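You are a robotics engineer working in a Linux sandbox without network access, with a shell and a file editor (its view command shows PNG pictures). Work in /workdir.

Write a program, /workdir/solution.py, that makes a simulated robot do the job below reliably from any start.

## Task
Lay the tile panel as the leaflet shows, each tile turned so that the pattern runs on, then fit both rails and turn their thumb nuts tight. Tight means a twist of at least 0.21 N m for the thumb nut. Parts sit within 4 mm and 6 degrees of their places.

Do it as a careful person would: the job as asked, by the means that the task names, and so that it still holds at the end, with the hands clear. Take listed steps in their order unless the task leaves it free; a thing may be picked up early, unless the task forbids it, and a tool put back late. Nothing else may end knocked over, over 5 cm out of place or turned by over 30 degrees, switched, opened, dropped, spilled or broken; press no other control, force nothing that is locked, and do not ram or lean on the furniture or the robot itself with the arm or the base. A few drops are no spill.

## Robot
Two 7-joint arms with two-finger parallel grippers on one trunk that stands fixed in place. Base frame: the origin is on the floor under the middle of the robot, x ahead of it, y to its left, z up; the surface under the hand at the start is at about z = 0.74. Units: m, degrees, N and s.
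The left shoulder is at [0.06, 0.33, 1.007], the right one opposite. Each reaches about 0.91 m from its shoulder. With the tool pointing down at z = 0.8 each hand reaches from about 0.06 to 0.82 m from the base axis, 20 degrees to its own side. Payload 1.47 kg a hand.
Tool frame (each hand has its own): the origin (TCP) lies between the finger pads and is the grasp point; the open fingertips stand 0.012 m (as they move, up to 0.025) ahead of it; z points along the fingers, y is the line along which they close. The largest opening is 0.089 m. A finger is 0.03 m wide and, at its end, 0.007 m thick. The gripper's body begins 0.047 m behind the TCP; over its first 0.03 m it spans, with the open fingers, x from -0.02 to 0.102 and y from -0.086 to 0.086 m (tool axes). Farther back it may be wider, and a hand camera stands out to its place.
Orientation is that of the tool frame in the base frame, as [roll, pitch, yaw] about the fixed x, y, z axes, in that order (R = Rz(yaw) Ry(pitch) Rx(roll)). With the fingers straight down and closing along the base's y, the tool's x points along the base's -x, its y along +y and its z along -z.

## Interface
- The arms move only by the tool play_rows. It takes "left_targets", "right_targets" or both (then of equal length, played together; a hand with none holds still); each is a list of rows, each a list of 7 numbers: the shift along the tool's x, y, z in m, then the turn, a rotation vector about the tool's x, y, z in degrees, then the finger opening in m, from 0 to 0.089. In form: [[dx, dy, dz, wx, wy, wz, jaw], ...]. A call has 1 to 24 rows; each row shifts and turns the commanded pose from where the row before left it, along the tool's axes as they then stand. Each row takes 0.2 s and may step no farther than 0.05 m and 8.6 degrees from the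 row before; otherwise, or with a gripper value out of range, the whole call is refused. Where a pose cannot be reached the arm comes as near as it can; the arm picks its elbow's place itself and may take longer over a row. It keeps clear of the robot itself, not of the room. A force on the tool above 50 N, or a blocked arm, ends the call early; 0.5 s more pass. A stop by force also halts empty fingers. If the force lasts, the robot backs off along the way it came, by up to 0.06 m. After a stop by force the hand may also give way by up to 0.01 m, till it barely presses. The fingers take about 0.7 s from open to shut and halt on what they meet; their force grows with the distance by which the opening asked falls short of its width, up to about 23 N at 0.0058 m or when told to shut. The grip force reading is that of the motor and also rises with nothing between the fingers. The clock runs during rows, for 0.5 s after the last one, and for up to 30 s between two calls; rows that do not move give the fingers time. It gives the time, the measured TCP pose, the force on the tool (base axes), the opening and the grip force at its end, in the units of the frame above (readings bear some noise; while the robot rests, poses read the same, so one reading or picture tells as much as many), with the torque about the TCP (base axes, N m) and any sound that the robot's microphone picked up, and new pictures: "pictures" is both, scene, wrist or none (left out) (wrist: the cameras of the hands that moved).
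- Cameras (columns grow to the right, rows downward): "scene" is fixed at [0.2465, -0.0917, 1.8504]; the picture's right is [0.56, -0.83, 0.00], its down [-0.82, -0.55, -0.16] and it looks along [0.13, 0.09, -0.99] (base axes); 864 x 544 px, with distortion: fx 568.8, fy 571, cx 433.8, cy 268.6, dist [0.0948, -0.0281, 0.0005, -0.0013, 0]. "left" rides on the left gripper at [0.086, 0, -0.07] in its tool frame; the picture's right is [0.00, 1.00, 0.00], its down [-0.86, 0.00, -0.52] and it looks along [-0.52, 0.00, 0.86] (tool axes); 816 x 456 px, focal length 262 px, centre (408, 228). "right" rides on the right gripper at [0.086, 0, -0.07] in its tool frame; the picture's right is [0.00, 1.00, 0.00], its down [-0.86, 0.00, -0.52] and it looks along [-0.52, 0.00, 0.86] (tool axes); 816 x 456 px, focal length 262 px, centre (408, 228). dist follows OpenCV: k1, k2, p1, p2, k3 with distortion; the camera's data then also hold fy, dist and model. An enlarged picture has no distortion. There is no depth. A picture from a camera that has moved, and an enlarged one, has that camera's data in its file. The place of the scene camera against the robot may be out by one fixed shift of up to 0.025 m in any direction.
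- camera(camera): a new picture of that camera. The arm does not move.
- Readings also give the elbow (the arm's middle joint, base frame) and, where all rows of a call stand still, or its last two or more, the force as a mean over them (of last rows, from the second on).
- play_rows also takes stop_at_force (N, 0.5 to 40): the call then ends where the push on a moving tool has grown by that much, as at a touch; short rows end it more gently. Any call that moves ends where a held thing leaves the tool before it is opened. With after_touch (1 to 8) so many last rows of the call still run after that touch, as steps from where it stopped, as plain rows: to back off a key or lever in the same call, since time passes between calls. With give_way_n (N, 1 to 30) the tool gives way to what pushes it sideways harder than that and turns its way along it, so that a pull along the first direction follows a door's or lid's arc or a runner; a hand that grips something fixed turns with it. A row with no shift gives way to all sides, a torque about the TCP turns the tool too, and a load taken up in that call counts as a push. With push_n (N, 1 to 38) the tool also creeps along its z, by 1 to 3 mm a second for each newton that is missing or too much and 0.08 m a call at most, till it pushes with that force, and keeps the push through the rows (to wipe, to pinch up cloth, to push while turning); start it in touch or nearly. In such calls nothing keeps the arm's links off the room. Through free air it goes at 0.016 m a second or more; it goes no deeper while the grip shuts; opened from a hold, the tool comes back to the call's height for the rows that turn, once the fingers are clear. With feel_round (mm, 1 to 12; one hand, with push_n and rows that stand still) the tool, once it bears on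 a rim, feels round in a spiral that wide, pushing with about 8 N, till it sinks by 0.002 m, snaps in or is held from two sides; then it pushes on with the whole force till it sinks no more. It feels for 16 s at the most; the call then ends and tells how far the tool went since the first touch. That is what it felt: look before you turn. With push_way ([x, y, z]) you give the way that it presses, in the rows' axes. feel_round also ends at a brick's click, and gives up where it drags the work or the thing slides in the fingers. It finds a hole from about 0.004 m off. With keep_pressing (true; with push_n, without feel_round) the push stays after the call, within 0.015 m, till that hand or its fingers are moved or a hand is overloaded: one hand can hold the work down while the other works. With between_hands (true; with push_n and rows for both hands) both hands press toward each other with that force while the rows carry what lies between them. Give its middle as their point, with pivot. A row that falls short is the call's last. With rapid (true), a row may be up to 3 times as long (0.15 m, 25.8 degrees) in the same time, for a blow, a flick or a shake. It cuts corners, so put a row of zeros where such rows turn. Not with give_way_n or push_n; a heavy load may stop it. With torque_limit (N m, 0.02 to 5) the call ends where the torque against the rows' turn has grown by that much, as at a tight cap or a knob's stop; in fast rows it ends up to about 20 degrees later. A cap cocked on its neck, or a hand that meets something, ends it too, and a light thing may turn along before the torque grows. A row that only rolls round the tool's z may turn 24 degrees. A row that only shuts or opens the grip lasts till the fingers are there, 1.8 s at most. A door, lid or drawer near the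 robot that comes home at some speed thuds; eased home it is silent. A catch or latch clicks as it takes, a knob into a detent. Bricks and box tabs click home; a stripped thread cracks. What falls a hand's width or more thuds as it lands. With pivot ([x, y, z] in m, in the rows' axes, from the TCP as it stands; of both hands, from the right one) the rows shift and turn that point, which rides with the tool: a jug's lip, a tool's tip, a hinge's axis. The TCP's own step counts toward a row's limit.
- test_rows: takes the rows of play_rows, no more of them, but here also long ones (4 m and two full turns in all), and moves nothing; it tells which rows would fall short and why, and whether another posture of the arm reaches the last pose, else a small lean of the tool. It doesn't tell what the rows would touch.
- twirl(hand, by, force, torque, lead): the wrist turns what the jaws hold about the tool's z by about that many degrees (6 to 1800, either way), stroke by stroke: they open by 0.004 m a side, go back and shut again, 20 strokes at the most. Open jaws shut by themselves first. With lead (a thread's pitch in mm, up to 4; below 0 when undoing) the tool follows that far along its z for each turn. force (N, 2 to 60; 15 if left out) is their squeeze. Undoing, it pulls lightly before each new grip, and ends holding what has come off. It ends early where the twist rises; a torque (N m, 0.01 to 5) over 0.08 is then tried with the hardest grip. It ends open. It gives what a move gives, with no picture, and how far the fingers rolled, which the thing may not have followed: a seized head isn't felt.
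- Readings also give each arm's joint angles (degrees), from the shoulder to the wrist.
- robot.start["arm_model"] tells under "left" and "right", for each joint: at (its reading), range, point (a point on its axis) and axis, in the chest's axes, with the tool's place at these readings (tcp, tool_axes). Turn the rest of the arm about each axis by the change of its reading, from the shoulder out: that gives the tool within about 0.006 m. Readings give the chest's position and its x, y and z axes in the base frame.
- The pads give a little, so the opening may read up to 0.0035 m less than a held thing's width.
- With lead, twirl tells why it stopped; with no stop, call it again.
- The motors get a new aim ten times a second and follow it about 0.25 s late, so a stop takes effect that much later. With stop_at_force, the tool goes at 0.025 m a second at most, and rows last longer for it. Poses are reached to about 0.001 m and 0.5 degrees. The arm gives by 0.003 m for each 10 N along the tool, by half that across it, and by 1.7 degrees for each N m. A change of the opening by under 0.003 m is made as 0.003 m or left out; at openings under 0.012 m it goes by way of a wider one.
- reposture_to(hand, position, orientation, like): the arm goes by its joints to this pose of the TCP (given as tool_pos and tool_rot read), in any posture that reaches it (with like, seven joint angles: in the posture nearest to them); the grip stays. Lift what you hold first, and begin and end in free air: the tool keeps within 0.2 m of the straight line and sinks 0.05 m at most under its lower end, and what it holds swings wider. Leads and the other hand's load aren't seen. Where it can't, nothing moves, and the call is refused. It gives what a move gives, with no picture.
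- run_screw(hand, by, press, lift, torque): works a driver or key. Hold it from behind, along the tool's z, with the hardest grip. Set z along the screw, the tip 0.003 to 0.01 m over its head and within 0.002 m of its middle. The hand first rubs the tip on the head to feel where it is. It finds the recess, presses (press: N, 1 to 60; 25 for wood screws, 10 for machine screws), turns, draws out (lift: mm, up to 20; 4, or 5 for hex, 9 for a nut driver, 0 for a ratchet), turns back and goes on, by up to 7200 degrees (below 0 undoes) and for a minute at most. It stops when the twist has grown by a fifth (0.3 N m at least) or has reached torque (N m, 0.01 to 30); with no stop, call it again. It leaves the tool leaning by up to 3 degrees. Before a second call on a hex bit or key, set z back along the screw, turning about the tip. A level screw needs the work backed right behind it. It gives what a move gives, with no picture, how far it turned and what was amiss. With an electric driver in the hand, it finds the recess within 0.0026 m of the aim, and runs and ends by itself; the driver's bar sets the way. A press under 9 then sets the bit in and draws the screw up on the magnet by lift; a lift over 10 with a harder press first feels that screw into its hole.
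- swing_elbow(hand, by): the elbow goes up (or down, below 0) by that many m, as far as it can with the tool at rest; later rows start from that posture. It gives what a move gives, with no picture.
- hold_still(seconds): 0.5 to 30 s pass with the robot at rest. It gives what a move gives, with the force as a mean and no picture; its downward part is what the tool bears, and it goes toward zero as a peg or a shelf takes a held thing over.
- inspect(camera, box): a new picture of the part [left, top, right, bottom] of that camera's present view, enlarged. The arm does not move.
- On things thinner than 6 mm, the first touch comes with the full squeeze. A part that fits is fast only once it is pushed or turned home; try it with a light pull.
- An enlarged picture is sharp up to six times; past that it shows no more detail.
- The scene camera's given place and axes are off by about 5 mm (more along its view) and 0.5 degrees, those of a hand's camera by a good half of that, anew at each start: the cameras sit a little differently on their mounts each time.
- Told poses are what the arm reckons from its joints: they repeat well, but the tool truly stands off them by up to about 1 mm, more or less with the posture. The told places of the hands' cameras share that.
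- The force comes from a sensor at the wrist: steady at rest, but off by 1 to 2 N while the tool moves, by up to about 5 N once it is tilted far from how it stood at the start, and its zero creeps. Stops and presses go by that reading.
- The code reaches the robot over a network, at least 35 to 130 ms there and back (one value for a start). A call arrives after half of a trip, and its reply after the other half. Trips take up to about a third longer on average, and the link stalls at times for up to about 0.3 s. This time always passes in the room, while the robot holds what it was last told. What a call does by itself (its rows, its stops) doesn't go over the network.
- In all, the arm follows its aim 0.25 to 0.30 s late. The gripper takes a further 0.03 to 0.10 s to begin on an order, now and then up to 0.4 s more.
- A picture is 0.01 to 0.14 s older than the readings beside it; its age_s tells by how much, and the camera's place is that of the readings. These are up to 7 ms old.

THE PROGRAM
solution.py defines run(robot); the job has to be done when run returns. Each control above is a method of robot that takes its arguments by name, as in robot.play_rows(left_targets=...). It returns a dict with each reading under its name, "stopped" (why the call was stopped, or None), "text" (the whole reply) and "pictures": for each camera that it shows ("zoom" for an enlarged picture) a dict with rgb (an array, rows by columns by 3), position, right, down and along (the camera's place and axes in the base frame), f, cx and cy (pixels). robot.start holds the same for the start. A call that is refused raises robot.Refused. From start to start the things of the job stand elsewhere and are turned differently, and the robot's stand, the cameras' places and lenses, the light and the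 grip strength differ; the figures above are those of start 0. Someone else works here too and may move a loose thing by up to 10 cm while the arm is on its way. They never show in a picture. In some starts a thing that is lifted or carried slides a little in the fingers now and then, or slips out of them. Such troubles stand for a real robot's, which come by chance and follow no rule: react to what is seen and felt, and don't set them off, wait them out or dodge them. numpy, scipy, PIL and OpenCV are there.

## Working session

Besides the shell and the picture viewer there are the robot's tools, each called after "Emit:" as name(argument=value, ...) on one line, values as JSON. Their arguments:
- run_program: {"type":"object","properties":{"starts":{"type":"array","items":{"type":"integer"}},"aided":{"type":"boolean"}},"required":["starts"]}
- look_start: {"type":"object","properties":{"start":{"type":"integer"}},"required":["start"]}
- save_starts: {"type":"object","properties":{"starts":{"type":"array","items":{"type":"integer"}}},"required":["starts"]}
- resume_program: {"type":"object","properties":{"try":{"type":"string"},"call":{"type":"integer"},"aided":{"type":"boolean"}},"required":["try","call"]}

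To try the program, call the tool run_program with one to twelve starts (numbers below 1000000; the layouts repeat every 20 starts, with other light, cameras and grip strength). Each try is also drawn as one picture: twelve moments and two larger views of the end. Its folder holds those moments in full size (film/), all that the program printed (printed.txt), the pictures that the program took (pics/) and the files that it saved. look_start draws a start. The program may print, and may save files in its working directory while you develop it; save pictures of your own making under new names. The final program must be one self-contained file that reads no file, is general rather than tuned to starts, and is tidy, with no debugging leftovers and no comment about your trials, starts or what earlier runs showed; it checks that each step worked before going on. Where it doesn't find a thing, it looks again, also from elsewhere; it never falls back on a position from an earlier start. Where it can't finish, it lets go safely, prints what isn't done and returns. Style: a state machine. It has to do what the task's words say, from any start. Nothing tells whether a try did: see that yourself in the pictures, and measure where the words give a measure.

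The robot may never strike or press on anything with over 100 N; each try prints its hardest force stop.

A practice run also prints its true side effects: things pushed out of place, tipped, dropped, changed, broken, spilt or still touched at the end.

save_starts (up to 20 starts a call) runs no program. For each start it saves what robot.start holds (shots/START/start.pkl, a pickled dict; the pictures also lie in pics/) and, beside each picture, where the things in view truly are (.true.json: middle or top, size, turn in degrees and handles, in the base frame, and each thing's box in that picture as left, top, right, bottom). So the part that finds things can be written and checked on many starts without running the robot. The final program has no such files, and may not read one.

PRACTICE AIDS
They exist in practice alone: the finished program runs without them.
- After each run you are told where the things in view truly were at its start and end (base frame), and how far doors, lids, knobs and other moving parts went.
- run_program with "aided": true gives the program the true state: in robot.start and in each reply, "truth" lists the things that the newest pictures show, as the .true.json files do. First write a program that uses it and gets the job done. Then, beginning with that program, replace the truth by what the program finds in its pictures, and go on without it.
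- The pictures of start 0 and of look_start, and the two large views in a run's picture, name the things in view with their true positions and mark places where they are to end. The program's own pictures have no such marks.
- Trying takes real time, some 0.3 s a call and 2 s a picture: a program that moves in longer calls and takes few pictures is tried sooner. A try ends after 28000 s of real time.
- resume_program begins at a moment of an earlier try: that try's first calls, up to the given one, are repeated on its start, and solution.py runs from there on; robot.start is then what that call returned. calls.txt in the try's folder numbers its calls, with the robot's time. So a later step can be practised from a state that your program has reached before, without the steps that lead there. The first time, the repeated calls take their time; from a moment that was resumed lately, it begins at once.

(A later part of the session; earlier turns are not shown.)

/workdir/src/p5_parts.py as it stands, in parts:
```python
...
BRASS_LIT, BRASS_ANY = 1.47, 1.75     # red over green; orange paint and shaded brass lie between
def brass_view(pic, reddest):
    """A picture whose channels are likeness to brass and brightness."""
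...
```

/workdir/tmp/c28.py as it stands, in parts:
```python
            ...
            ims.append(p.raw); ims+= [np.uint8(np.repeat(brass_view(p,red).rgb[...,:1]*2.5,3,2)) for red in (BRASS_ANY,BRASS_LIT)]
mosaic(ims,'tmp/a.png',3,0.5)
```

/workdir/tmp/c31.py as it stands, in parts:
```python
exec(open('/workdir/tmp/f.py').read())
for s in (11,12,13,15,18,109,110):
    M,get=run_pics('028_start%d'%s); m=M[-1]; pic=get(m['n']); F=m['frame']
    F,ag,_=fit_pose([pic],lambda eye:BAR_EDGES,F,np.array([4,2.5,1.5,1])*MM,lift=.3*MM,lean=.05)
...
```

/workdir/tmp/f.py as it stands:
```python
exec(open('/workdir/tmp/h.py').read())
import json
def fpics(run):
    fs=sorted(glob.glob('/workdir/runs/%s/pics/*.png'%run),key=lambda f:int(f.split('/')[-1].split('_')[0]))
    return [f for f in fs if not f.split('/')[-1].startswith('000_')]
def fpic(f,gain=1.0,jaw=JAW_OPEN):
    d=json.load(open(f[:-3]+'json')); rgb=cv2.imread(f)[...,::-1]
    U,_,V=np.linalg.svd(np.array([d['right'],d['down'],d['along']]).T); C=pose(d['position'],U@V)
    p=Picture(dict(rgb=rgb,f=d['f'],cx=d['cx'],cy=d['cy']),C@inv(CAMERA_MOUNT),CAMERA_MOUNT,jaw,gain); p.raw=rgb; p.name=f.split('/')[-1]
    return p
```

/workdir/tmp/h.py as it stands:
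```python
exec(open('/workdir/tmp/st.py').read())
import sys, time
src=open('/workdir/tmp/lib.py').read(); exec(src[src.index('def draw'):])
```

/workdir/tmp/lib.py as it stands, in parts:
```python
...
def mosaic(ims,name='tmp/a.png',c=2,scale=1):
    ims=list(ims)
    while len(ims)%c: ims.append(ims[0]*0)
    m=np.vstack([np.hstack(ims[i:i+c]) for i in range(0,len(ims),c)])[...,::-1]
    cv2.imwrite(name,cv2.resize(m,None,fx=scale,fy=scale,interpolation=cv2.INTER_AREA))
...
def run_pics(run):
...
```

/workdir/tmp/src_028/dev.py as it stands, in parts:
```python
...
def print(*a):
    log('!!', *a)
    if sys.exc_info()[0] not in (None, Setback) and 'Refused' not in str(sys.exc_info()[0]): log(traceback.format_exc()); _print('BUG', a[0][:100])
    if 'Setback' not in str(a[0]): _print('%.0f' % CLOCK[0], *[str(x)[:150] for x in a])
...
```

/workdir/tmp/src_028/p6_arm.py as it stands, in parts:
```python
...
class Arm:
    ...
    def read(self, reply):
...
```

```bash
cd /workdir && awk '($1>322 && $1<352) || ($1>371 && $1<402) || ($1>822 && $1<826) || ($1>840 && $1<880)' runs/028_start11/log.txt | grep -E "stopped|plan|HIT|in hand|lay_tile|panel" | cut -c1-190; echo; grep -c "HIT" runs/028_start*/log.txt; grep -h -E "lay_tile: " runs/02[1-8]*/log.txt | cut -c8- | sort | uniq -c
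```

```text
 341.5 #219 lay_tile left
 341.5   in hand (0.18 -0.65 0.28 | -0.29 0.37 0.35) w 50.0 truth-est [ 1.5  0.7 -0. ]
 346.8    feel HIT off [0.1 0.  3.8] F [-0.1  0.1  0.6]
 350.0    feel HIT off [-0.5 -2.5  3.8] F [-0.4 -2.5  0.4]
 351.1 !! Setback in lay_tile: the tile does not reach the plate
 371.6   panel 3:-0.3,0.5,0.1 loose 16
 371.6 plan left blue (420.1 280.3 767.8 y89.7 t0.0) -> the blue tile in row 2, column 1 grip (0.0 0.0 11.1 y180.0 t0.0) open 66 cost 11.1 gap 0
 389.4 #251 lay_tile left
 389.4   in hand (0.14 -0.82 -0.26 | -0.29 0.28 0.27) w 50.0 truth-est [-0.7 -0.   0.1]
 394.9    feel HIT off [-0.   0.3  1.6] F [-0.2  0.4  0.6]
 822.1 #533 lay_tile left
 822.1   in hand (-0.38 -0.69 -0.05 | -0.02 -0.08 0.34) w 50.0 truth-est [0.2 1.  0.2]
 825.4    feel HIT off [ 0.4 -0.6  2.9] F [-0.1  0.1  1.4]
 825.4 !! Setback in lay_tile: the tile came down on something
 851.8   panel 11:-0.7,-1.1,-0.2 loose 8
 855.3   panel 11:-0.7,-1.1,-0.2 loose 8
 855.3 plan left red (437.7 200.1 767.8 y0.0 t0.0) -> the red tile in row 4, column 1 grip (0.0 0.0 11.1 y-90.0 t0.0) open 66 cost 10.6 gap 1
 871.3 #563 lay_tile left
 871.3   in hand (-0.19 -0.74 0.06 | -0.23 -0.10 0.34) w 50.0 truth-est [ 1.  -0.2  0.2]
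 877.0    feel HIT off [-0.1 -0.7  1. ] F [-0.3  0.3  1. ]

runs/028_start108/log.txt:22
runs/028_start109/log.txt:21
runs/028_start11/log.txt:28
runs/028_start110/log.txt:23
runs/028_start12/log.txt:22
runs/028_start13/log.txt:24
runs/028_start15/log.txt:21
runs/028_start18/log.txt:17
      6 !! Setback in lay_tile: the tile came down on something
      2 !! Setback in lay_tile: the tile does not reach the plate
```

```bash
cd /workdir && awk '($1>900 && $1<1000)' runs/028_start12/log.txt | grep -E "plan|seen|!!|approach|HIT|loose" | cut -c1-175; python - <<'EOF'
exec(open('/workdir/tmp/f.py').read())
M,get=run_pics('028_start12'); ms=[m['n'] for m in M if 596<m['n']<615][:2]; print(ms)
ims=[get(n).raw for n in ms]
for s in (15,13):
    M,get=run_pics('028_start%d'%s); p=get(M[-1]['n']); ims.append(np.hstack([p.raw[:,204:612],np.uint8(np.repeat(brass_view(p,BRASS_LIT).rgb[...,:1]*2.5,3,2))[:,204:612]]))
mosaic(ims,'tmp/a.png',2,0.7)
EOF
```

```text
 909.8   panel 0:0.2,0.2,-0.1 1:-0.2,0.3,-0.2 2:-0.4,0.5,0.0 3:-0.4,0.7,-0.1 4:-0.2,0.4,0.2 5:-0.0,0.5,-0.1 6:-0.2,0.4,0.1 7:-0.3,-0.3,-0.2 8:0.1,0.4,0.1 9:0.0,-0.2,0.0 10:-0.
 909.8 plan right rail (603.2 -223.9 760.9 y90.1 t0.0) -> the right rail grip (0.0 0.0 20.9 y0.0 t0.0) open 37 cost 13.0 gap None
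 909.8 #567 approach left
 919.8   seen (602.9 -224.2 761.6 y90.1 t0.0) truth-est [-48.9 200.2  15.4] open 37
 941.5    feel HIT off [0.6 0.1 4.3] F [-0.3 -0.9  0.7]
 948.6    feel HIT off [0.1 0.1 4.2] F [-0.4 -0.9  0.8]
 953.9   panel 15:-0.8,-0.7,-0.1 16:-0.0,0.0,0.0 loose 3
 953.9 plan left rail (652.3 432.3 752.7 y51.8 t3.6) -> drag (676.3 432.3 752.7 y51.8 t3.6) grip (-2.3 0.5 32.7 y-0.0 t3.6) open 0 cost 40.8 gap None
 953.9 #597 approach right
 963.1   seen (648.7 432.4 760.7 y50.9 t6.3) truth-est [ -93.1 -305.2   16.3] open 0
 967.0 !! Setback in drag: the fingers did not meet the part
 973.7 plan left rail (650.0 432.6 760.0 y51.2 t6.0) -> the near rail grip (0.0 0.0 20.9 y180.0 t0.0) open 37 cost 12.2 gap None
 973.7 #610 approach left
 980.9   seen (649.7 432.9 760.4 y51.2 t7.2) truth-est [ -94.1 -305.8   16.6] open 37
[597, 602]
```

View /workdir/tmp/a.png

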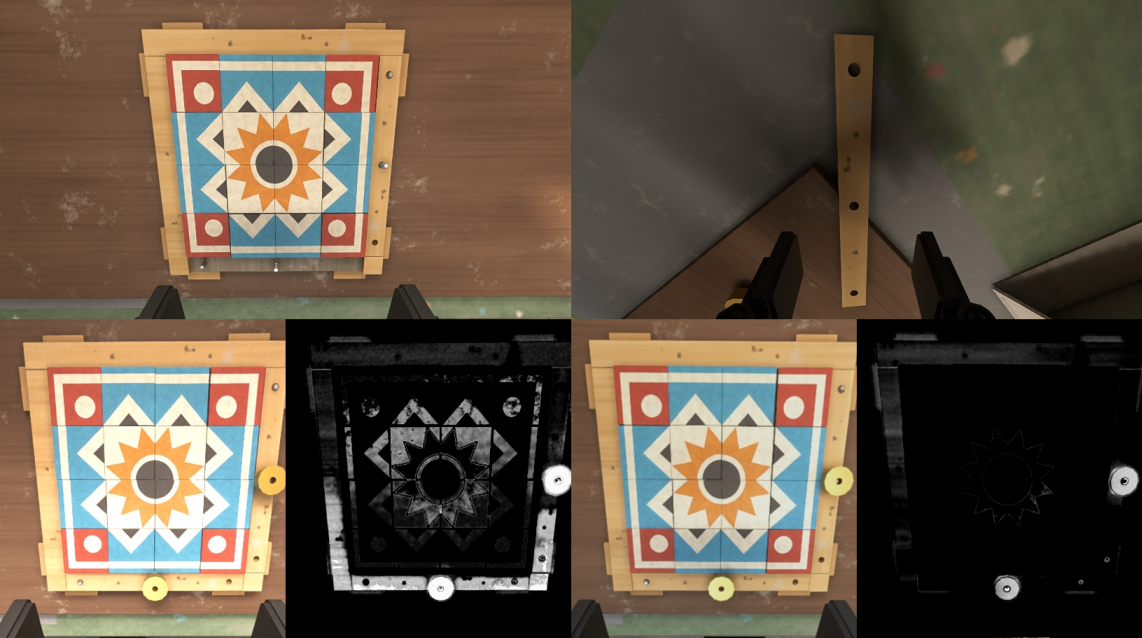

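```bash
cd /workdir && ls src tmp | head -100 && wc -l src/*.py && cat build.sh
```

```text
src:
dev.py
p1_geom.py
p2_fit.py
p3_tile.py
p4_frame.py
p5_parts.py
p6_arm.py
p7_room.py
p8_plan.py
p9_job.py

tmp:
R.pkl
a.png
b.png
c.png
c1.py
c10.py
c11.py
c12.py
c13.py
c14.py
c15.py
c16.out
c16.py
c17.py
c18.py
c19.py
c2.py
c20.py
c21.py
c22.py
c23.py
c24.py
c25.py
c26.py
c27.py
c28.py
c29.py
c3.py
c30.py
c31.py
c4.py
c5.py
c6.py
c7.py
c8.py
c9.py
e1.py
e2.py
e3.py
e4.py
e5.py
e6.py
ed.py
ends.py
f.py
h.py
lib.py
m.py
m1.py
m2.py
m3.py
mk_nuts.py
nuts.pkl
nuts_res.pkl
nuts_res0.pkl
p5_before.py
seat0.pkl
src_019
src_023
src_027
src_028
st.py
stress.py
survey_main.py
t1.py
t10.py
t2.py
t3.py
t4.py
t5.py
t6.py
t7.py
t8.py
t9.py
v.py
x1.py
   167 src/dev.py
   118 src/p1_geom.py
   266 src/p2_fit.py
   169 src/p3_tile.py
    51 src/p4_frame.py
   279 src/p5_parts.py
   220 src/p6_arm.py
   133 src/p7_room.py
   308 src/p8_plan.py
   576 src/p9_job.py
  2287 total
#!/bin/sh
cd /workdir
if [ "$1" = final ]; then cat src/p[1-9]*.py > solution.py; else cat src/p[1-9]*.py src/dev.py > solution.py; fi
python -c "exec(open('/workdir/solution.py').read().replace(\"open('log.txt', 'w')\",\"open('/dev/null','w')\"))" && wc -l solution.py
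```

```bash
cd /workdir && cat src/p9_job.py
```

```text
# ---------------------------------------------------------------- the state machine

class Job:
    """Each state is a method that does one step, checks it and returns the next state."""

    def __init__(self, robot):
        self.robot, self.bench = robot, Bench()
        self.arms = [Arm(robot, "left"), Arm(robot, "right")]
        self.arm, self.plan, self.held = self.arms[0], None, None
        self.setbacks, self.searches, self.peeks, self.rounds = 0, 0, 0, 0

    def run(self):
        state = self.calibrate
        while state is not None:
            try:
                state = state()
            except Exception as trouble:
                print(f"Setback in {state.__name__}: {trouble}")
                self.setbacks += 1
                state = self.recover if state != self.finish and self.setbacks < 80 else None
        undone = [place.name for place in self.bench.places if not place.done]
        print("Not done: " + "; ".join(undone) if undone else "The panel is laid and fastened.")

    def use(self, arm):
        for other in self.arms:
            if other is not arm:
                other.park()
        self.arm = arm
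        return arm

    def stand_at(self, arm, T):
        """Brings the open hand to T if it reaches there clear of the leaflet; tells whether."""
        blocks = leaflet_blocks(self.bench.leaflet)
        if not arm.reaches(T, raised(T, TRAVEL_Z)) or blocks and clearance(
                apply(T, hand_points(JAW_OPEN)), blocks) < 0.01:
            return False
        self.use(arm).travel(T, JAW_OPEN)
        return True

    def view(self, arm, target, headings, lean=16, distance=0.42, box=WIDE_BOX):
        """A picture of target from the first of the headings that the arm reaches, or None."""
        for share, heading in itertools.product((1, 0.85, 0.7), headings):
            if self.stand_at(arm, view_pose(target, heading, lean, share * distance)):
                return arm.picture(box)
        return None

    def look_at(self, arm, target, headings, distance, everywhere=False):
        pic = self.view(arm, target, headings, distance=distance)
        if pic is not None:
            self.bench.see_all(arm, pic, everywhere)

    def look_again(self, arm, T):
        """Looks at the surroundings of a pose after something has happened there."""
        x, y, _ = np.abs(apply(inv(arm.frame), T[:3, 3]))
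        if max(x, y) > PLATE:
            self.look_at(arm, [*T[:2, 3], arm.frame[2, 3]], [90 * arm.sign, 0], 0.36)
        if y < PLATE + 0.1:
            self.inspect(arm)

    # ---- finding things

    def calibrate(self):
        """Each arm finds the frame, feels its height and fits its camera's seat to it."""
        for arm in self.arms:
            if arm.frame is not None:
                continue
            for x, y in ((0.48, 0.04), (0.4, 0.2), (0.56, -0.12), (0.4, -0.12), (0.56, 0.2)):
                pic = self.view(arm, [x, y * arm.sign + 0.02, TABLE_Z], [0])
                frame = None if pic is None else find_frame(pic)
                if frame is not None:
                    break
            else:
                print("The tile frame was not found.")
                return self.finish
            arm.gain, pics = white_balance(pic, frame), [pic]
            for heading, x, y, distance in ((0, 0, 0.1, 0.3), (90, 0, 0.04, 0.3),
                                            (180, 0, 0.04, 0.3), (-90, 0, 0.04, 0.3),
                                            (-90, 0.03, -0.04, 0.2), (0, -0.06, 0.03, 0.2),
                                            (90, -0.03, 0.04, 0.2)):
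                pics.append(self.view(arm, apply(frame, [x, y * arm.sign, 0]), [heading * arm.sign],
                                      12 if distance > 0.25 else 0, distance, [60, 0, 756, 389]))
            pics = [pic for pic in pics if pic is not None]
            above = pose(frame[:3, 3] + (tip_reach(0) + 0.03) * UP, hand_axes(0))
            arm.travel(above, 0)
            if not arm.feel(shifted(above, -0.05 * UP), step=2.5 * MM):
                raise Setback("the fingers did not meet the plate")
            frame[2, 3] = arm.tool[2, 3] - tip_reach(0)
            arm.move(above)
            frame, agree, seat = fit_pose(
                pics, lambda eye: FRAME_EDGES, frame, np.array([10, 7, 5, 3, 2, 1.2, 0.8]) * MM,
                lift=0.01 * MM, lean=0.02, mount=(5 * MM, 1.0))
            if agree < 0.6:
                raise Setback("the views of the frame don't agree")
            arm.frame, arm.mount = pose(frame[:3, 3], rz(yaw_of(frame))), seat
            if self.bench.leaflet is None:
                pic = self.view(arm, apply(frame, [0.2, 0, 0]), [0], 45, 0.42, None)
                self.bench.leaflet = None if pic is None else find_leaflet(pic, arm.frame)
        return self.survey

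    def survey(self):
        for arm in sorted(self.arms, key=lambda arm: arm is not self.arm):
            self.look_at(arm, apply(arm.frame, [0, 0.34 * arm.sign, 0]), [90 * arm.sign, 0], 0.42)
        return self.choose

    def search(self):
        """Looks from further places for a part that is missing or can't be taken."""
        spots = [(x, y * side) for y, x, side in grid((0.13, 0.38, 0.58), (-0.1, 0.13), (1, -1))]
        if self.searches >= 2 * len(spots):
            return self.finish
        x, y = spots[self.searches % len(spots)]
        arm = self.arms[int(y < 0)]
        headings = [0, 90 * arm.sign][::1 if self.searches < len(spots) else -1]
        self.searches += 1
        if self.searches == len(spots):
            self.bench.dismissed = []
        self.look_at(arm, apply(arm.frame, [x, y, 0]), headings, 0.33, self.bench.places[17].done)
        return self.choose

    def view_frame(self, arm):
        """A picture from above the frame, and the frame's pose as that picture has it."""
        pic = self.view(arm, apply(arm.frame, [0, 0.01 * arm.sign, 0]), [0], 16, 0.3)
        if pic is None:
            raise Setback("the frame can't be seen from above")
        railed = any(p.kind == "rail" and p.tries for p in self.bench.places)
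        edges = BAR_EDGES if railed else np.vstack([BAR_EDGES, PLATE_EDGES])
        frame, agree, _ = fit_pose([pic], lambda eye: edges, arm.frame,
                                   np.array([4, 2.5, 1.5, 1]) * MM, lift=0.3 * MM, lean=0.05)
        return pic, frame if agree > 0.5 else arm.frame

    def inspect(self, arm):
        """Looks down on the frame and notes what lies in each place."""
        pic, frame = self.view_frame(arm)
        hidden, tiles = [], [p for p in self.bench.places[:16] if p.tries]
        for place in [] if self.bench.places[17].done else tiles:
            T = place.pose if place.seen is None else place.seen
            T = frame @ pose([*T[:2, 3], TILE_H], rz(yaw_of(T)))
            T = fit_tile(pic, place.kind, T, level=True)
            before, place.seen = place.seen, None if T is None else inv(frame) @ T
            if not place.holds_part(0.024, 10):
                place.seen = None
                if place.done:
                    hidden.append((place, before))
        self.bench.see_all(arm, pic)
        for place, before in hidden:
            if not any(p.kind == place.kind and apart(p.pose, frame @ before) < 0.04
                       and p.pose[2, 3] < frame[2, 3] + TILE_H + 6 * MM for p in self.bench.loose):
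                place.seen = before
        for place in tiles:
            place.done = place.done and place.holds_part(3.3 * MM, 4.5)

    # ---- taking a part

    def next_place(self):
        return next((place for place in self.bench.places if not place.done), None)

    def plan_for(self, parts, place=None):
        """The best way to bring one of the parts to a place, or else to a spot aside."""
        bench, pairs = self.bench, list(itertools.product(self.arms, parts))
        fit = place and best_plan(plan for arm, part in pairs if not part.fallen
                                  for plan in bench.plans_to_fit(arm, part, place))
        if fit is not None and fit.cost < 40:
            return fit
        aside = best_plan(plan for arm, part in pairs for plan in (
            bench.plans_to_stand_up if part.fallen else bench.plans_to_set_aside)(arm, part))
        if aside is not None and aside.cost < 40:
            return aside
        drag = best_plan(plan for arm, part in pairs for plan in bench.plans_to_drag(arm, part))
        return min(filter(None, (fit, aside, drag)), key=lambda plan: plan.cost, default=None)

    def choose(self):
        """Decides what comes next: clearing the way, then the first place that isn't done."""
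        bench, place = self.bench, self.next_place()
        self.rounds += 1
        if place is None:
            return self.review
        if place.tries > 8 or self.rounds > 80:
            return self.finish
        blocking = bench.in_the_way(self.arm)
        wanted = [p for p in bench.loose if p.kind == place.kind and place.seen is None]
        usable = len(blocking) == 1 and blocking[0] in wanted
        self.plan = self.plan_for(blocking, place if usable else None)
        if self.plan is None and blocking and self.peeks < 2:
            return self.peek
        if self.plan is None and place.seen is not None:
            return {"rail": self.press_rail, "nut": self.check_nut}.get(place.kind,
                                                                        self.adjust_tile)
        self.plan = self.plan or self.plan_for(wanted, place)
        if self.plan is None and self.searches >= 8:
            self.plan = self.plan_for([p for p in bench.loose if p.leaning])
        if self.plan is None:
            return self.search
        unsure = self.plan.part.kind == "nut" and not self.plan.part.examined
        return self.examine_nut if unsure else self.approach

    def peek(self):
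        """Takes a closer look at a part that is in the way and seems to offer no grip."""
        part = self.bench.in_the_way(self.arm)[0]
        arm = self.arms[int(part.pose[1, 3] < 0)]
        headings = [90 * arm.sign, 0, -90 * arm.sign][self.peeks:]
        self.peeks += 1
        self.look_at(arm, part.pose[:3, 3], headings, 0.24)
        return self.choose

    def examine_nut(self):
        """Looks at a nut from several sides, till two of the views tell how it lies."""
        arm, part, pics = self.plan.arm, self.plan.part, []
        near = apply(part.pose, NUT_MIDDLE)
        for above, heading in grid((-16, 15), (0, 90, -90, 180, 45, -45, -135, 135)):
            T = view_pose(near, heading * arm.sign, 0, 0.2, above)
            if len(pics) < 4 and self.stand_at(arm, T):
                pics.append(arm.close_up(near, 0.035))
                for other in pics[:-1]:
                    T = find_nut([other, pics[-1]], near)
                    if T is not None:
                        part.pose, part.examined = T, True
                        return self.choose
        self.bench.loose.remove(part)
        self.bench.dismissed.append(part.pose)
        raise Setback("no nut is where one seemed to be")

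    def approach(self):
        """Hovers over the part and looks again, since it may have been moved."""
        plan = self.plan
        arm, part = self.use(plan.arm), plan.part
        arm.travel(plan.hover, plan.opening if part.kind != "rail" else 0.06)
        before = part.pose
        if part.kind in COLOURS:
            self.bench.see_tiles(arm, arm.close_up(before[:3, 3], 0.085))
            part = next((p for p in self.bench.loose if p is not part and p.kind == part.kind
                         and apart(p.pose, before) < 0.025), None)
            T = None if part is None else part.pose
        elif part.kind == "rail":
            pic = arm.close_up(apply(before, grid([-0.1, 0.1], [0], [0])), 0.02)
            T = fit_lying_rail([pic, wood_view(pic)], before, arm.frame, (2.0, 4.0))
        else:
            T = fit_nut(arm.close_up(before[:3, 3], 0.03), before, (3, 2, 1.5, 1.4),
                        lift=0.5 * MM, lean=2.0)
        if T is None and plan.dragged:
            return self.drag
        if T is None:
            raise Setback("the part is no longer where it was")
        part.pose, plan.part = T, part
        if apart(T, before) < 0.012 and turn_between(T, before) < 12:
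            if plan.dragged:
                return self.drag
            plan.opening, room = self.bench.room_for(arm, part, plan.grip)
            plan.way = self.bench.low_way(arm, plan)
            if room > -MM and arm.could_play([plan.take, *plan.way, plan.put]):
                return self.grasp
        self.bench.mishaps.append(plan.take)
        return self.choose

    def drag(self):
        """Slides the part along under the shut fingertips, then looks where it now lies."""
        plan, arm = self.plan, self.arm
        shift = (plan.goal - plan.part.pose)[:3, 3] * [1, 1, 0]
        arm.move(backed(plan.take, 0.012), jaw=0)
        arm.grip(0)
        if not arm.feel(backed(plan.take, -8 * MM), 3.0):
            raise Setback("the fingers did not meet the part")
        end = shifted(arm.aim, shift + 5 * MM * unit(shift))
        arm.play(path(arm.aim, end, step=4 * MM), push_n=3)
        self.bench.mishaps.append(plan.take)
        plan.part.pose = plan.goal
        self.look_again(arm, plan.goal)
        return self.choose

    def grasp(self):
        plan, arm = self.plan, self.arm
        arm.move(backed(plan.take, 0.022), jaw=plan.opening)
        if arm.feel(plan.take) and np.linalg.norm((arm.tool - plan.take)[:3, 3]) > 2 * MM:
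            raise Setback("a finger came down on something")
        arm.grip(0)
        if not arm.holds(SIZES[plan.part.kind][1]):
            raise Setback(f"the fingers shut at {arm.width / MM:.1f} mm")
        self.bench.loose.remove(plan.part)
        self.held = plan.part
        return self.carry

    def carry(self):
        """Carries the part to above its goal, no higher than it has to go."""
        plan, arm = self.plan, self.arm
        arm.move(plan.way[0], step=0.012)
        arm.play(plan.way[1:] + plan.way[-1:])
        arm.arrived()
        if not arm.holds(SIZES[plan.part.kind][1]):
            raise Setback("the part slipped out of the fingers")
        if plan.place is None:
            return self.set_aside
        return {"rail": self.fit_rail, "nut": self.start_nut}.get(plan.part.kind, self.lay_tile)

    def measure_grip(self):
        """Sees how the part now sits in the fingers."""
        plan, arm = self.plan, self.arm
        T = arm.tool @ inv(plan.grip)
        if plan.part.kind == "rail":
            pic = arm.close_up(apply(T, grid([-0.1, 0.1], [0], [0])), 0.015)
            T = fit_rail([pic, wood_view(pic)], T, (4, 2.5, 1.5, 1, 0.6), lean=(0.3, 5.0))
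        elif plan.part.kind == "nut":
            T = fit_nut(arm.close_up(T[:3, 3], 0.025), T, (3, 2, 1.2, 0.8), lift=2 * MM, lean=5.0)
        else:
            T = fit_tile(arm.close_up(T[:3, 3], 0.045), plan.part.kind, T)
        if T is None:
            raise Setback("the part doesn't sit in the fingers as it should")
        tipped = tilt_of(inv(T) @ arm.tool @ inv(plan.grip))
        plan.grip = inv(T) @ arm.tool
        if tipped > 10 or not arm.reaches(plan.put):
            raise Setback("the part has tipped in the fingers")

    def let_go(self, side=3 * MM):
        arm = self.arm
        arm.grip(arm.width + 2 * side)
        self.held = None
        arm.move(shifted(backed(arm.aim, 0.015), 0.015 * UP), step=0.015)

    def succeed(self, place):
        place.done, self.searches, self.peeks, self.rounds = True, 0, 0, 0
        self.bench.mishaps, self.bench.dismissed = [], []
        return self.choose

    def set_aside(self):
        plan, arm = self.plan, self.arm
        arm.move(shifted(plan.put, 0.012 * UP), step=0.02)
        arm.feel(shifted(plan.put, -3 * MM * UP))
        self.bench.loose.append(Part(plan.part.kind, plan.goal))
        self.let_go(6 * MM)
        self.bench.mishaps = []
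        self.look_at(arm, plan.goal[:3, 3], [0, 90 * arm.sign], 0.3)
        self.look_again(arm, plan.part.pose)
        return self.choose

    # ---- tiles

    def lay_tile(self):
        """Sets the tile down a finger's room short of its place and pushes it home."""
        plan, arm, place = self.plan, self.arm, self.plan.place
        self.measure_grip()
        toward = arm.frame[:3, 1 - plan.gap]
        last = place is self.bench.places[15]
        put = shifted(plan.put, -0.6 * MM * toward) if last else plan.put
        height = (BAR_H + 1.5 * MM if last else 3 * MM) * UP
        aside = shifted(put, height - 4 * MM * toward)
        arm.move(pose([*aside[:2, 3], arm.aim[2, 3]], aside[:3, :3]),
                 shifted(aside, (TILE_H + 4 * MM) * UP - height), step=0.02)
        if arm.feel(aside):
            raise Setback("the tile came down on something")
        for closer in (0, 3 * MM):
            if arm.feel(shifted(put, height + closer * toward), step=2 * MM):
                arm.move(shifted(arm.aim, -0.5 * MM * toward))
            arm.feel(shifted(arm.aim, -height - MM * UP), step=2.5 * MM)
            if arm.tool[2, 3] - put[2, 3] < 2.5 * MM:
                break
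            arm.move(raised(arm.aim, put[2, 3] + height[2]))
        else:
            raise Setback("the tile does not reach the plate")
        place.tries, place.pushes = place.tries + 1, 0
        place.seen = inv(arm.frame) @ plan.goal
        self.let_go()
        self.push_tile(place, plan.gap)
        place.seen = place.pose
        return self.check_tile

    def push_tile(self, place, axis):
        """Pushes a tile along one of the panel's axes with the back of the shut fingers."""
        arm, reach = self.arm, TILE / 2 + FINGER
        along, across = np.eye(3)[axis], np.eye(3)[1 - axis]
        blocks, options = self.bench.blocks(arm), []
        for side, heading in itertools.product((0, -5, 5, -10, 10), (0, 180)):
            end = pose(place.pose[:3, 3] - reach * along + side * MM * across
                       + (tip_reach(0) - 12.5 * MM) * UP, hand_axes(heading + 90 * (1 - axis)))
            corners = apply(place.seen, grid([-TILE / 2, TILE / 2], [-TILE / 2, TILE / 2], [0]))
            behind = corners[:, axis].min() - FINGER - 3.5 * MM
            start = shifted(end, (behind - end[axis, 3]) * along)
            start, end = arm.frame @ start, arm.frame @ end
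            if clearance(apply(start, hand_points(0)), blocks) > MM and arm.reaches(start, end):
                options.append((abs(side) + abs(arm.spin_to(start)) / 10, start, end))
        if not options:
            return
        _, start, end = min(options, key=lambda option: option[0])
        above = shifted(start, 0.03 * UP)
        if arm.aim[2, 3] > TRAVEL_Z:
            arm.travel(above, 0)
        else:
            arm.move(above, jaw=0, spin=arm.spin_to(above))
            arm.grip(0)
        arm.move(shifted(start, 0.016 * UP))
        if arm.feel(start):
            raise Setback("the fingers came down on something beside the tile")
        arm.feel(end, step=3 * MM)
        clear = shifted(arm.aim, -3 * MM * arm.frame[:3, axis])
        arm.move(clear, shifted(clear, 0.04 * UP))

    def check_tile(self):
        self.inspect(self.arm)
        return self.choose

    def adjust_tile(self):
        """Accepts a tile that lies well; pushes one that lies short or askew."""
        place = self.next_place()
        corners = apply(place.seen, grid([-TILE / 2, TILE / 2], [-TILE / 2, TILE / 2], [0]))
        short = place.pose[:2, 3] - TILE / 2 - corners[:, :2].min(0)
        if short.max() < 1.3 * MM or place.pushes >= 3 and place.holds_part(3 * MM, 4):
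            return self.succeed(place)
        place.pushes += 1
        if place.pushes > 5:
            self.bench.loose.append(Part(place.kind, self.arm.frame @ place.seen))
            place.seen = None
            return self.choose
        self.push_tile(place, int(np.argmax(short)))
        place.seen = place.pose
        return self.check_tile

    # ---- rails and nuts

    def lower_over_stud(self, tip, down):
        """Lowers the held part from the stud's tip, and feels round if it comes to bear on it."""
        arm, over = self.arm, shifted(tip, 4 * MM * UP)
        arm.move(pose([*over[:2, 3], arm.aim[2, 3]], over[:3, :3]), over)
        if arm.feel(down, 3.0, 2 * MM) and arm.tool[2, 3] > tip[2, 3] - 4 * MM:
            arm.play([arm.aim] * 2, push_n=3, feel_round=3)
        if arm.tool[2, 3] > tip[2, 3] - 4 * MM:
            raise Setback("the part doesn't go over its stud")
        self.plan.place.tries += 1
        self.plan.place.seen, self.plan.place.pushes = inv(arm.frame) @ self.plan.goal, 0

    def press_on(self, T, headings):
        """Presses lightly with the shut fingers on a face that belongs at T; gives its height."""
        arm = self.arm
        tops = [T @ pose(tip_reach(0) * UP, hand_axes(heading)) for heading in headings]
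        top = min((top for top in tops if arm.reaches(top)), key=lambda top: abs(arm.spin_to(top)))
        above = shifted(top, 0.025 * UP)
        if apart(arm.aim, above) > 0.11 or arm.aim[2, 3] > TRAVEL_Z:
            arm.travel(above, 0)
        else:
            arm.move(raised(arm.aim, above[2, 3]))
            arm.move(above, jaw=0, spin=arm.spin_to(above))
            arm.grip(0)
        arm.feel(shifted(top, -4 * MM * UP), 6.0)
        height = arm.tool[2, 3] - top[2, 3]
        arm.move(above)
        return height

    def fit_rail(self):
        """Brings the rail down over its posts as far as the fingers clear the tiles."""
        plan, arm = self.plan, self.arm
        self.measure_grip()
        lowest = apply(plan.put, hand_points(RAIL_W))[:, 2].min() - arm.frame[2, 3]
        self.lower_over_stud(shifted(plan.put, STUD_H * UP),
                             shifted(plan.put, (TILE_H + 0.7 * MM - lowest) * UP))
        self.let_go()
        return self.press_rail

    def press_rail(self):
        """Presses the rail down on both sides of the stud and checks that it lies flat."""
        arm, place = self.arm, self.next_place()
        heights = [self.press_on(arm.frame @ place.pose @ pose([along, 0, 0]), (0, 180))
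                   for along in (0.05, -0.05)]
        self.inspect(arm)
        if max(np.abs(heights)) < 1.5 * MM:
            place.seen = place.pose
            return self.succeed(place)
        place.pushes += 1
        if place.pushes < 2:
            return self.press_rail
        place.seen = None
        raise Setback("the rail does not lie flat on its posts")

    def start_nut(self):
        """Sets the nut on its stud and turns it down."""
        plan, arm = self.plan, self.arm
        self.measure_grip()
        if np.linalg.norm(inv(plan.grip)[:2, 3]) > 2.5 * MM or tilt_of(plan.put @ pose(R=FLIP)) > 5:
            raise Setback("the nut sits askew in the fingers")
        self.lower_over_stud(shifted(plan.put, (STUD_H - RAIL_H) * UP), plan.put)
        self.held = None
        arm.twirl((arm.tool[2, 3] - plan.put[2, 3] + 1.5 * MM) / NUT_LEAD)
        return self.check_nut

    def nut_twist(self):
        """Grips the nut and leans on it a little at a time; gives the twist that it stood."""
        arm, free = self.arm, self.arm.twist
        arm.grip(0)
        twists = [free - arm.twist]
        while len(twists) < 30 and twists[-1] < NUT_AIM:
            arm.play([arm.aim @ pose(R=rz(0.6 if twists[-1] > 0.05 else 1.2))])
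            twists.append(free - arm.twist)
        return max(twists)

    def check_nut(self):
        """Feels the nut's height and tries its twist; turns it on or takes it off if they fail."""
        arm, place = self.arm, self.next_place()
        seated = arm.frame @ place.pose
        height = self.press_on(seated, range(0, 360, 30))
        if height < -3 * MM:
            place.seen = None
            raise Setback("the nut is not on its stud")
        arm.grip(NUT_FLATS + 0.012)
        grip = seated[:3, 3] + (tip_reach(NUT_FLATS) + height - 9 * MM) * UP
        arm.feel(pose(grip, arm.aim[:3, :3]))
        down, margin = height < 1.3 * MM, (0.05, 0.03, 0.01)[place.pushes]
        tight = down and self.nut_twist() >= NUT_TIGHT + margin
        if tight or down and place.pushes == 2:
            if not tight:
                print(f"Not proven: that {place.name} is tight; it is down, but the fingers slip.")
            self.let_go(6 * MM)
            return self.succeed(place)
        if place.pushes < 2:
            place.pushes += 1
            arm.twirl((max(height, 0) + 1.5 * MM) / NUT_LEAD)
            return self.check_nut
        arm.twirl(-(STUD_H - RAIL_H - height) / NUT_LEAD)
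        arm.grip(0)
        place.seen, self.held = None, Part("nut", seated)
        raise Setback("the nut does not run down its thread")

    # ---- setbacks and the end

    def put_down(self, arm, part):
        """Lowers the held part onto a free spot or, if the arm can't get there, where it is."""
        arm.rise(TABLE_Z + 0.1, 0.015)
        spot = self.bench.free_spot(arm, part)
        for heading in (0, 180) if part.kind == "rail" else (90 * arm.sign, 0):
            above = pose([*spot[:2], arm.aim[2, 3]], hand_axes(heading))
            way = path(arm.aim, above, arm.spin_to(above), 0.03) if arm.reaches(above) else []
            if way and above[2, 3] > TABLE_Z + 0.08 and arm.could_play(way):
                arm.play(way + way[-1:])
                break
        arm.feel(shifted(arm.aim, (TABLE_Z + 0.015 - arm.aim[2, 3]) * UP))

    def recover(self):
        """Puts down what the hand may hold, then looks again where the setback was."""
        arm, held, where = self.arm, self.held, self.arm.tool
        arm.aim, self.held = arm.tool, None
        if self.plan is not None:
            self.bench.mishaps += [self.plan.take, self.plan.put]
        self.plan = None
        if held is not None and arm.jaw == 0:
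            arm.grip(0)
            if arm.width > 8 * MM:
                self.put_down(arm, held)
        last = arm.tool
        if arm.jaw == 0 and arm.width > 5 * MM:
            arm.grip(min(JAW_OPEN, arm.width + 0.012))
        arm.play(path(arm.aim, backed(arm.aim, 0.02), step=0.01))
        arm.rise(TRAVEL_Z, 0.02)
        if self.setbacks >= 60:
            return self.finish
        if any(other.frame is None for other in self.arms):
            return self.calibrate
        for T in [last, where] if apart(last, where) > 0.05 else [last]:
            self.look_again(arm, T)
        return self.choose

    def review(self):
        """Looks over the finished panel and names tiles and nuts that it misses in their places."""
        pic, frame = self.view_frame(self.arm)
        nuts = list(nut_candidates(pic, frame[2, 3] + RAIL_H + NUT_H, []))
        for place in (place for place in self.bench.places if place.kind != "rail"):
            T = frame @ place.pose
            seen = ([pose(p, T[:3, :3]) for p in nuts] if place.kind == "nut"
                    else [fit_tile(pic, place.kind, T, level=True)])
            if not any(U is not None and apart(U, T) < 4 * MM and turn_between(U, T) < 6
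                       for U in seen):
                print(f"Not confirmed by the last look: {place.name}.")
        return self.finish

    def finish(self):
        for arm in sorted(self.arms, key=lambda arm: arm is not self.arm):
            arm.park()
        return None


def run(robot):
    Job(robot).run()
```

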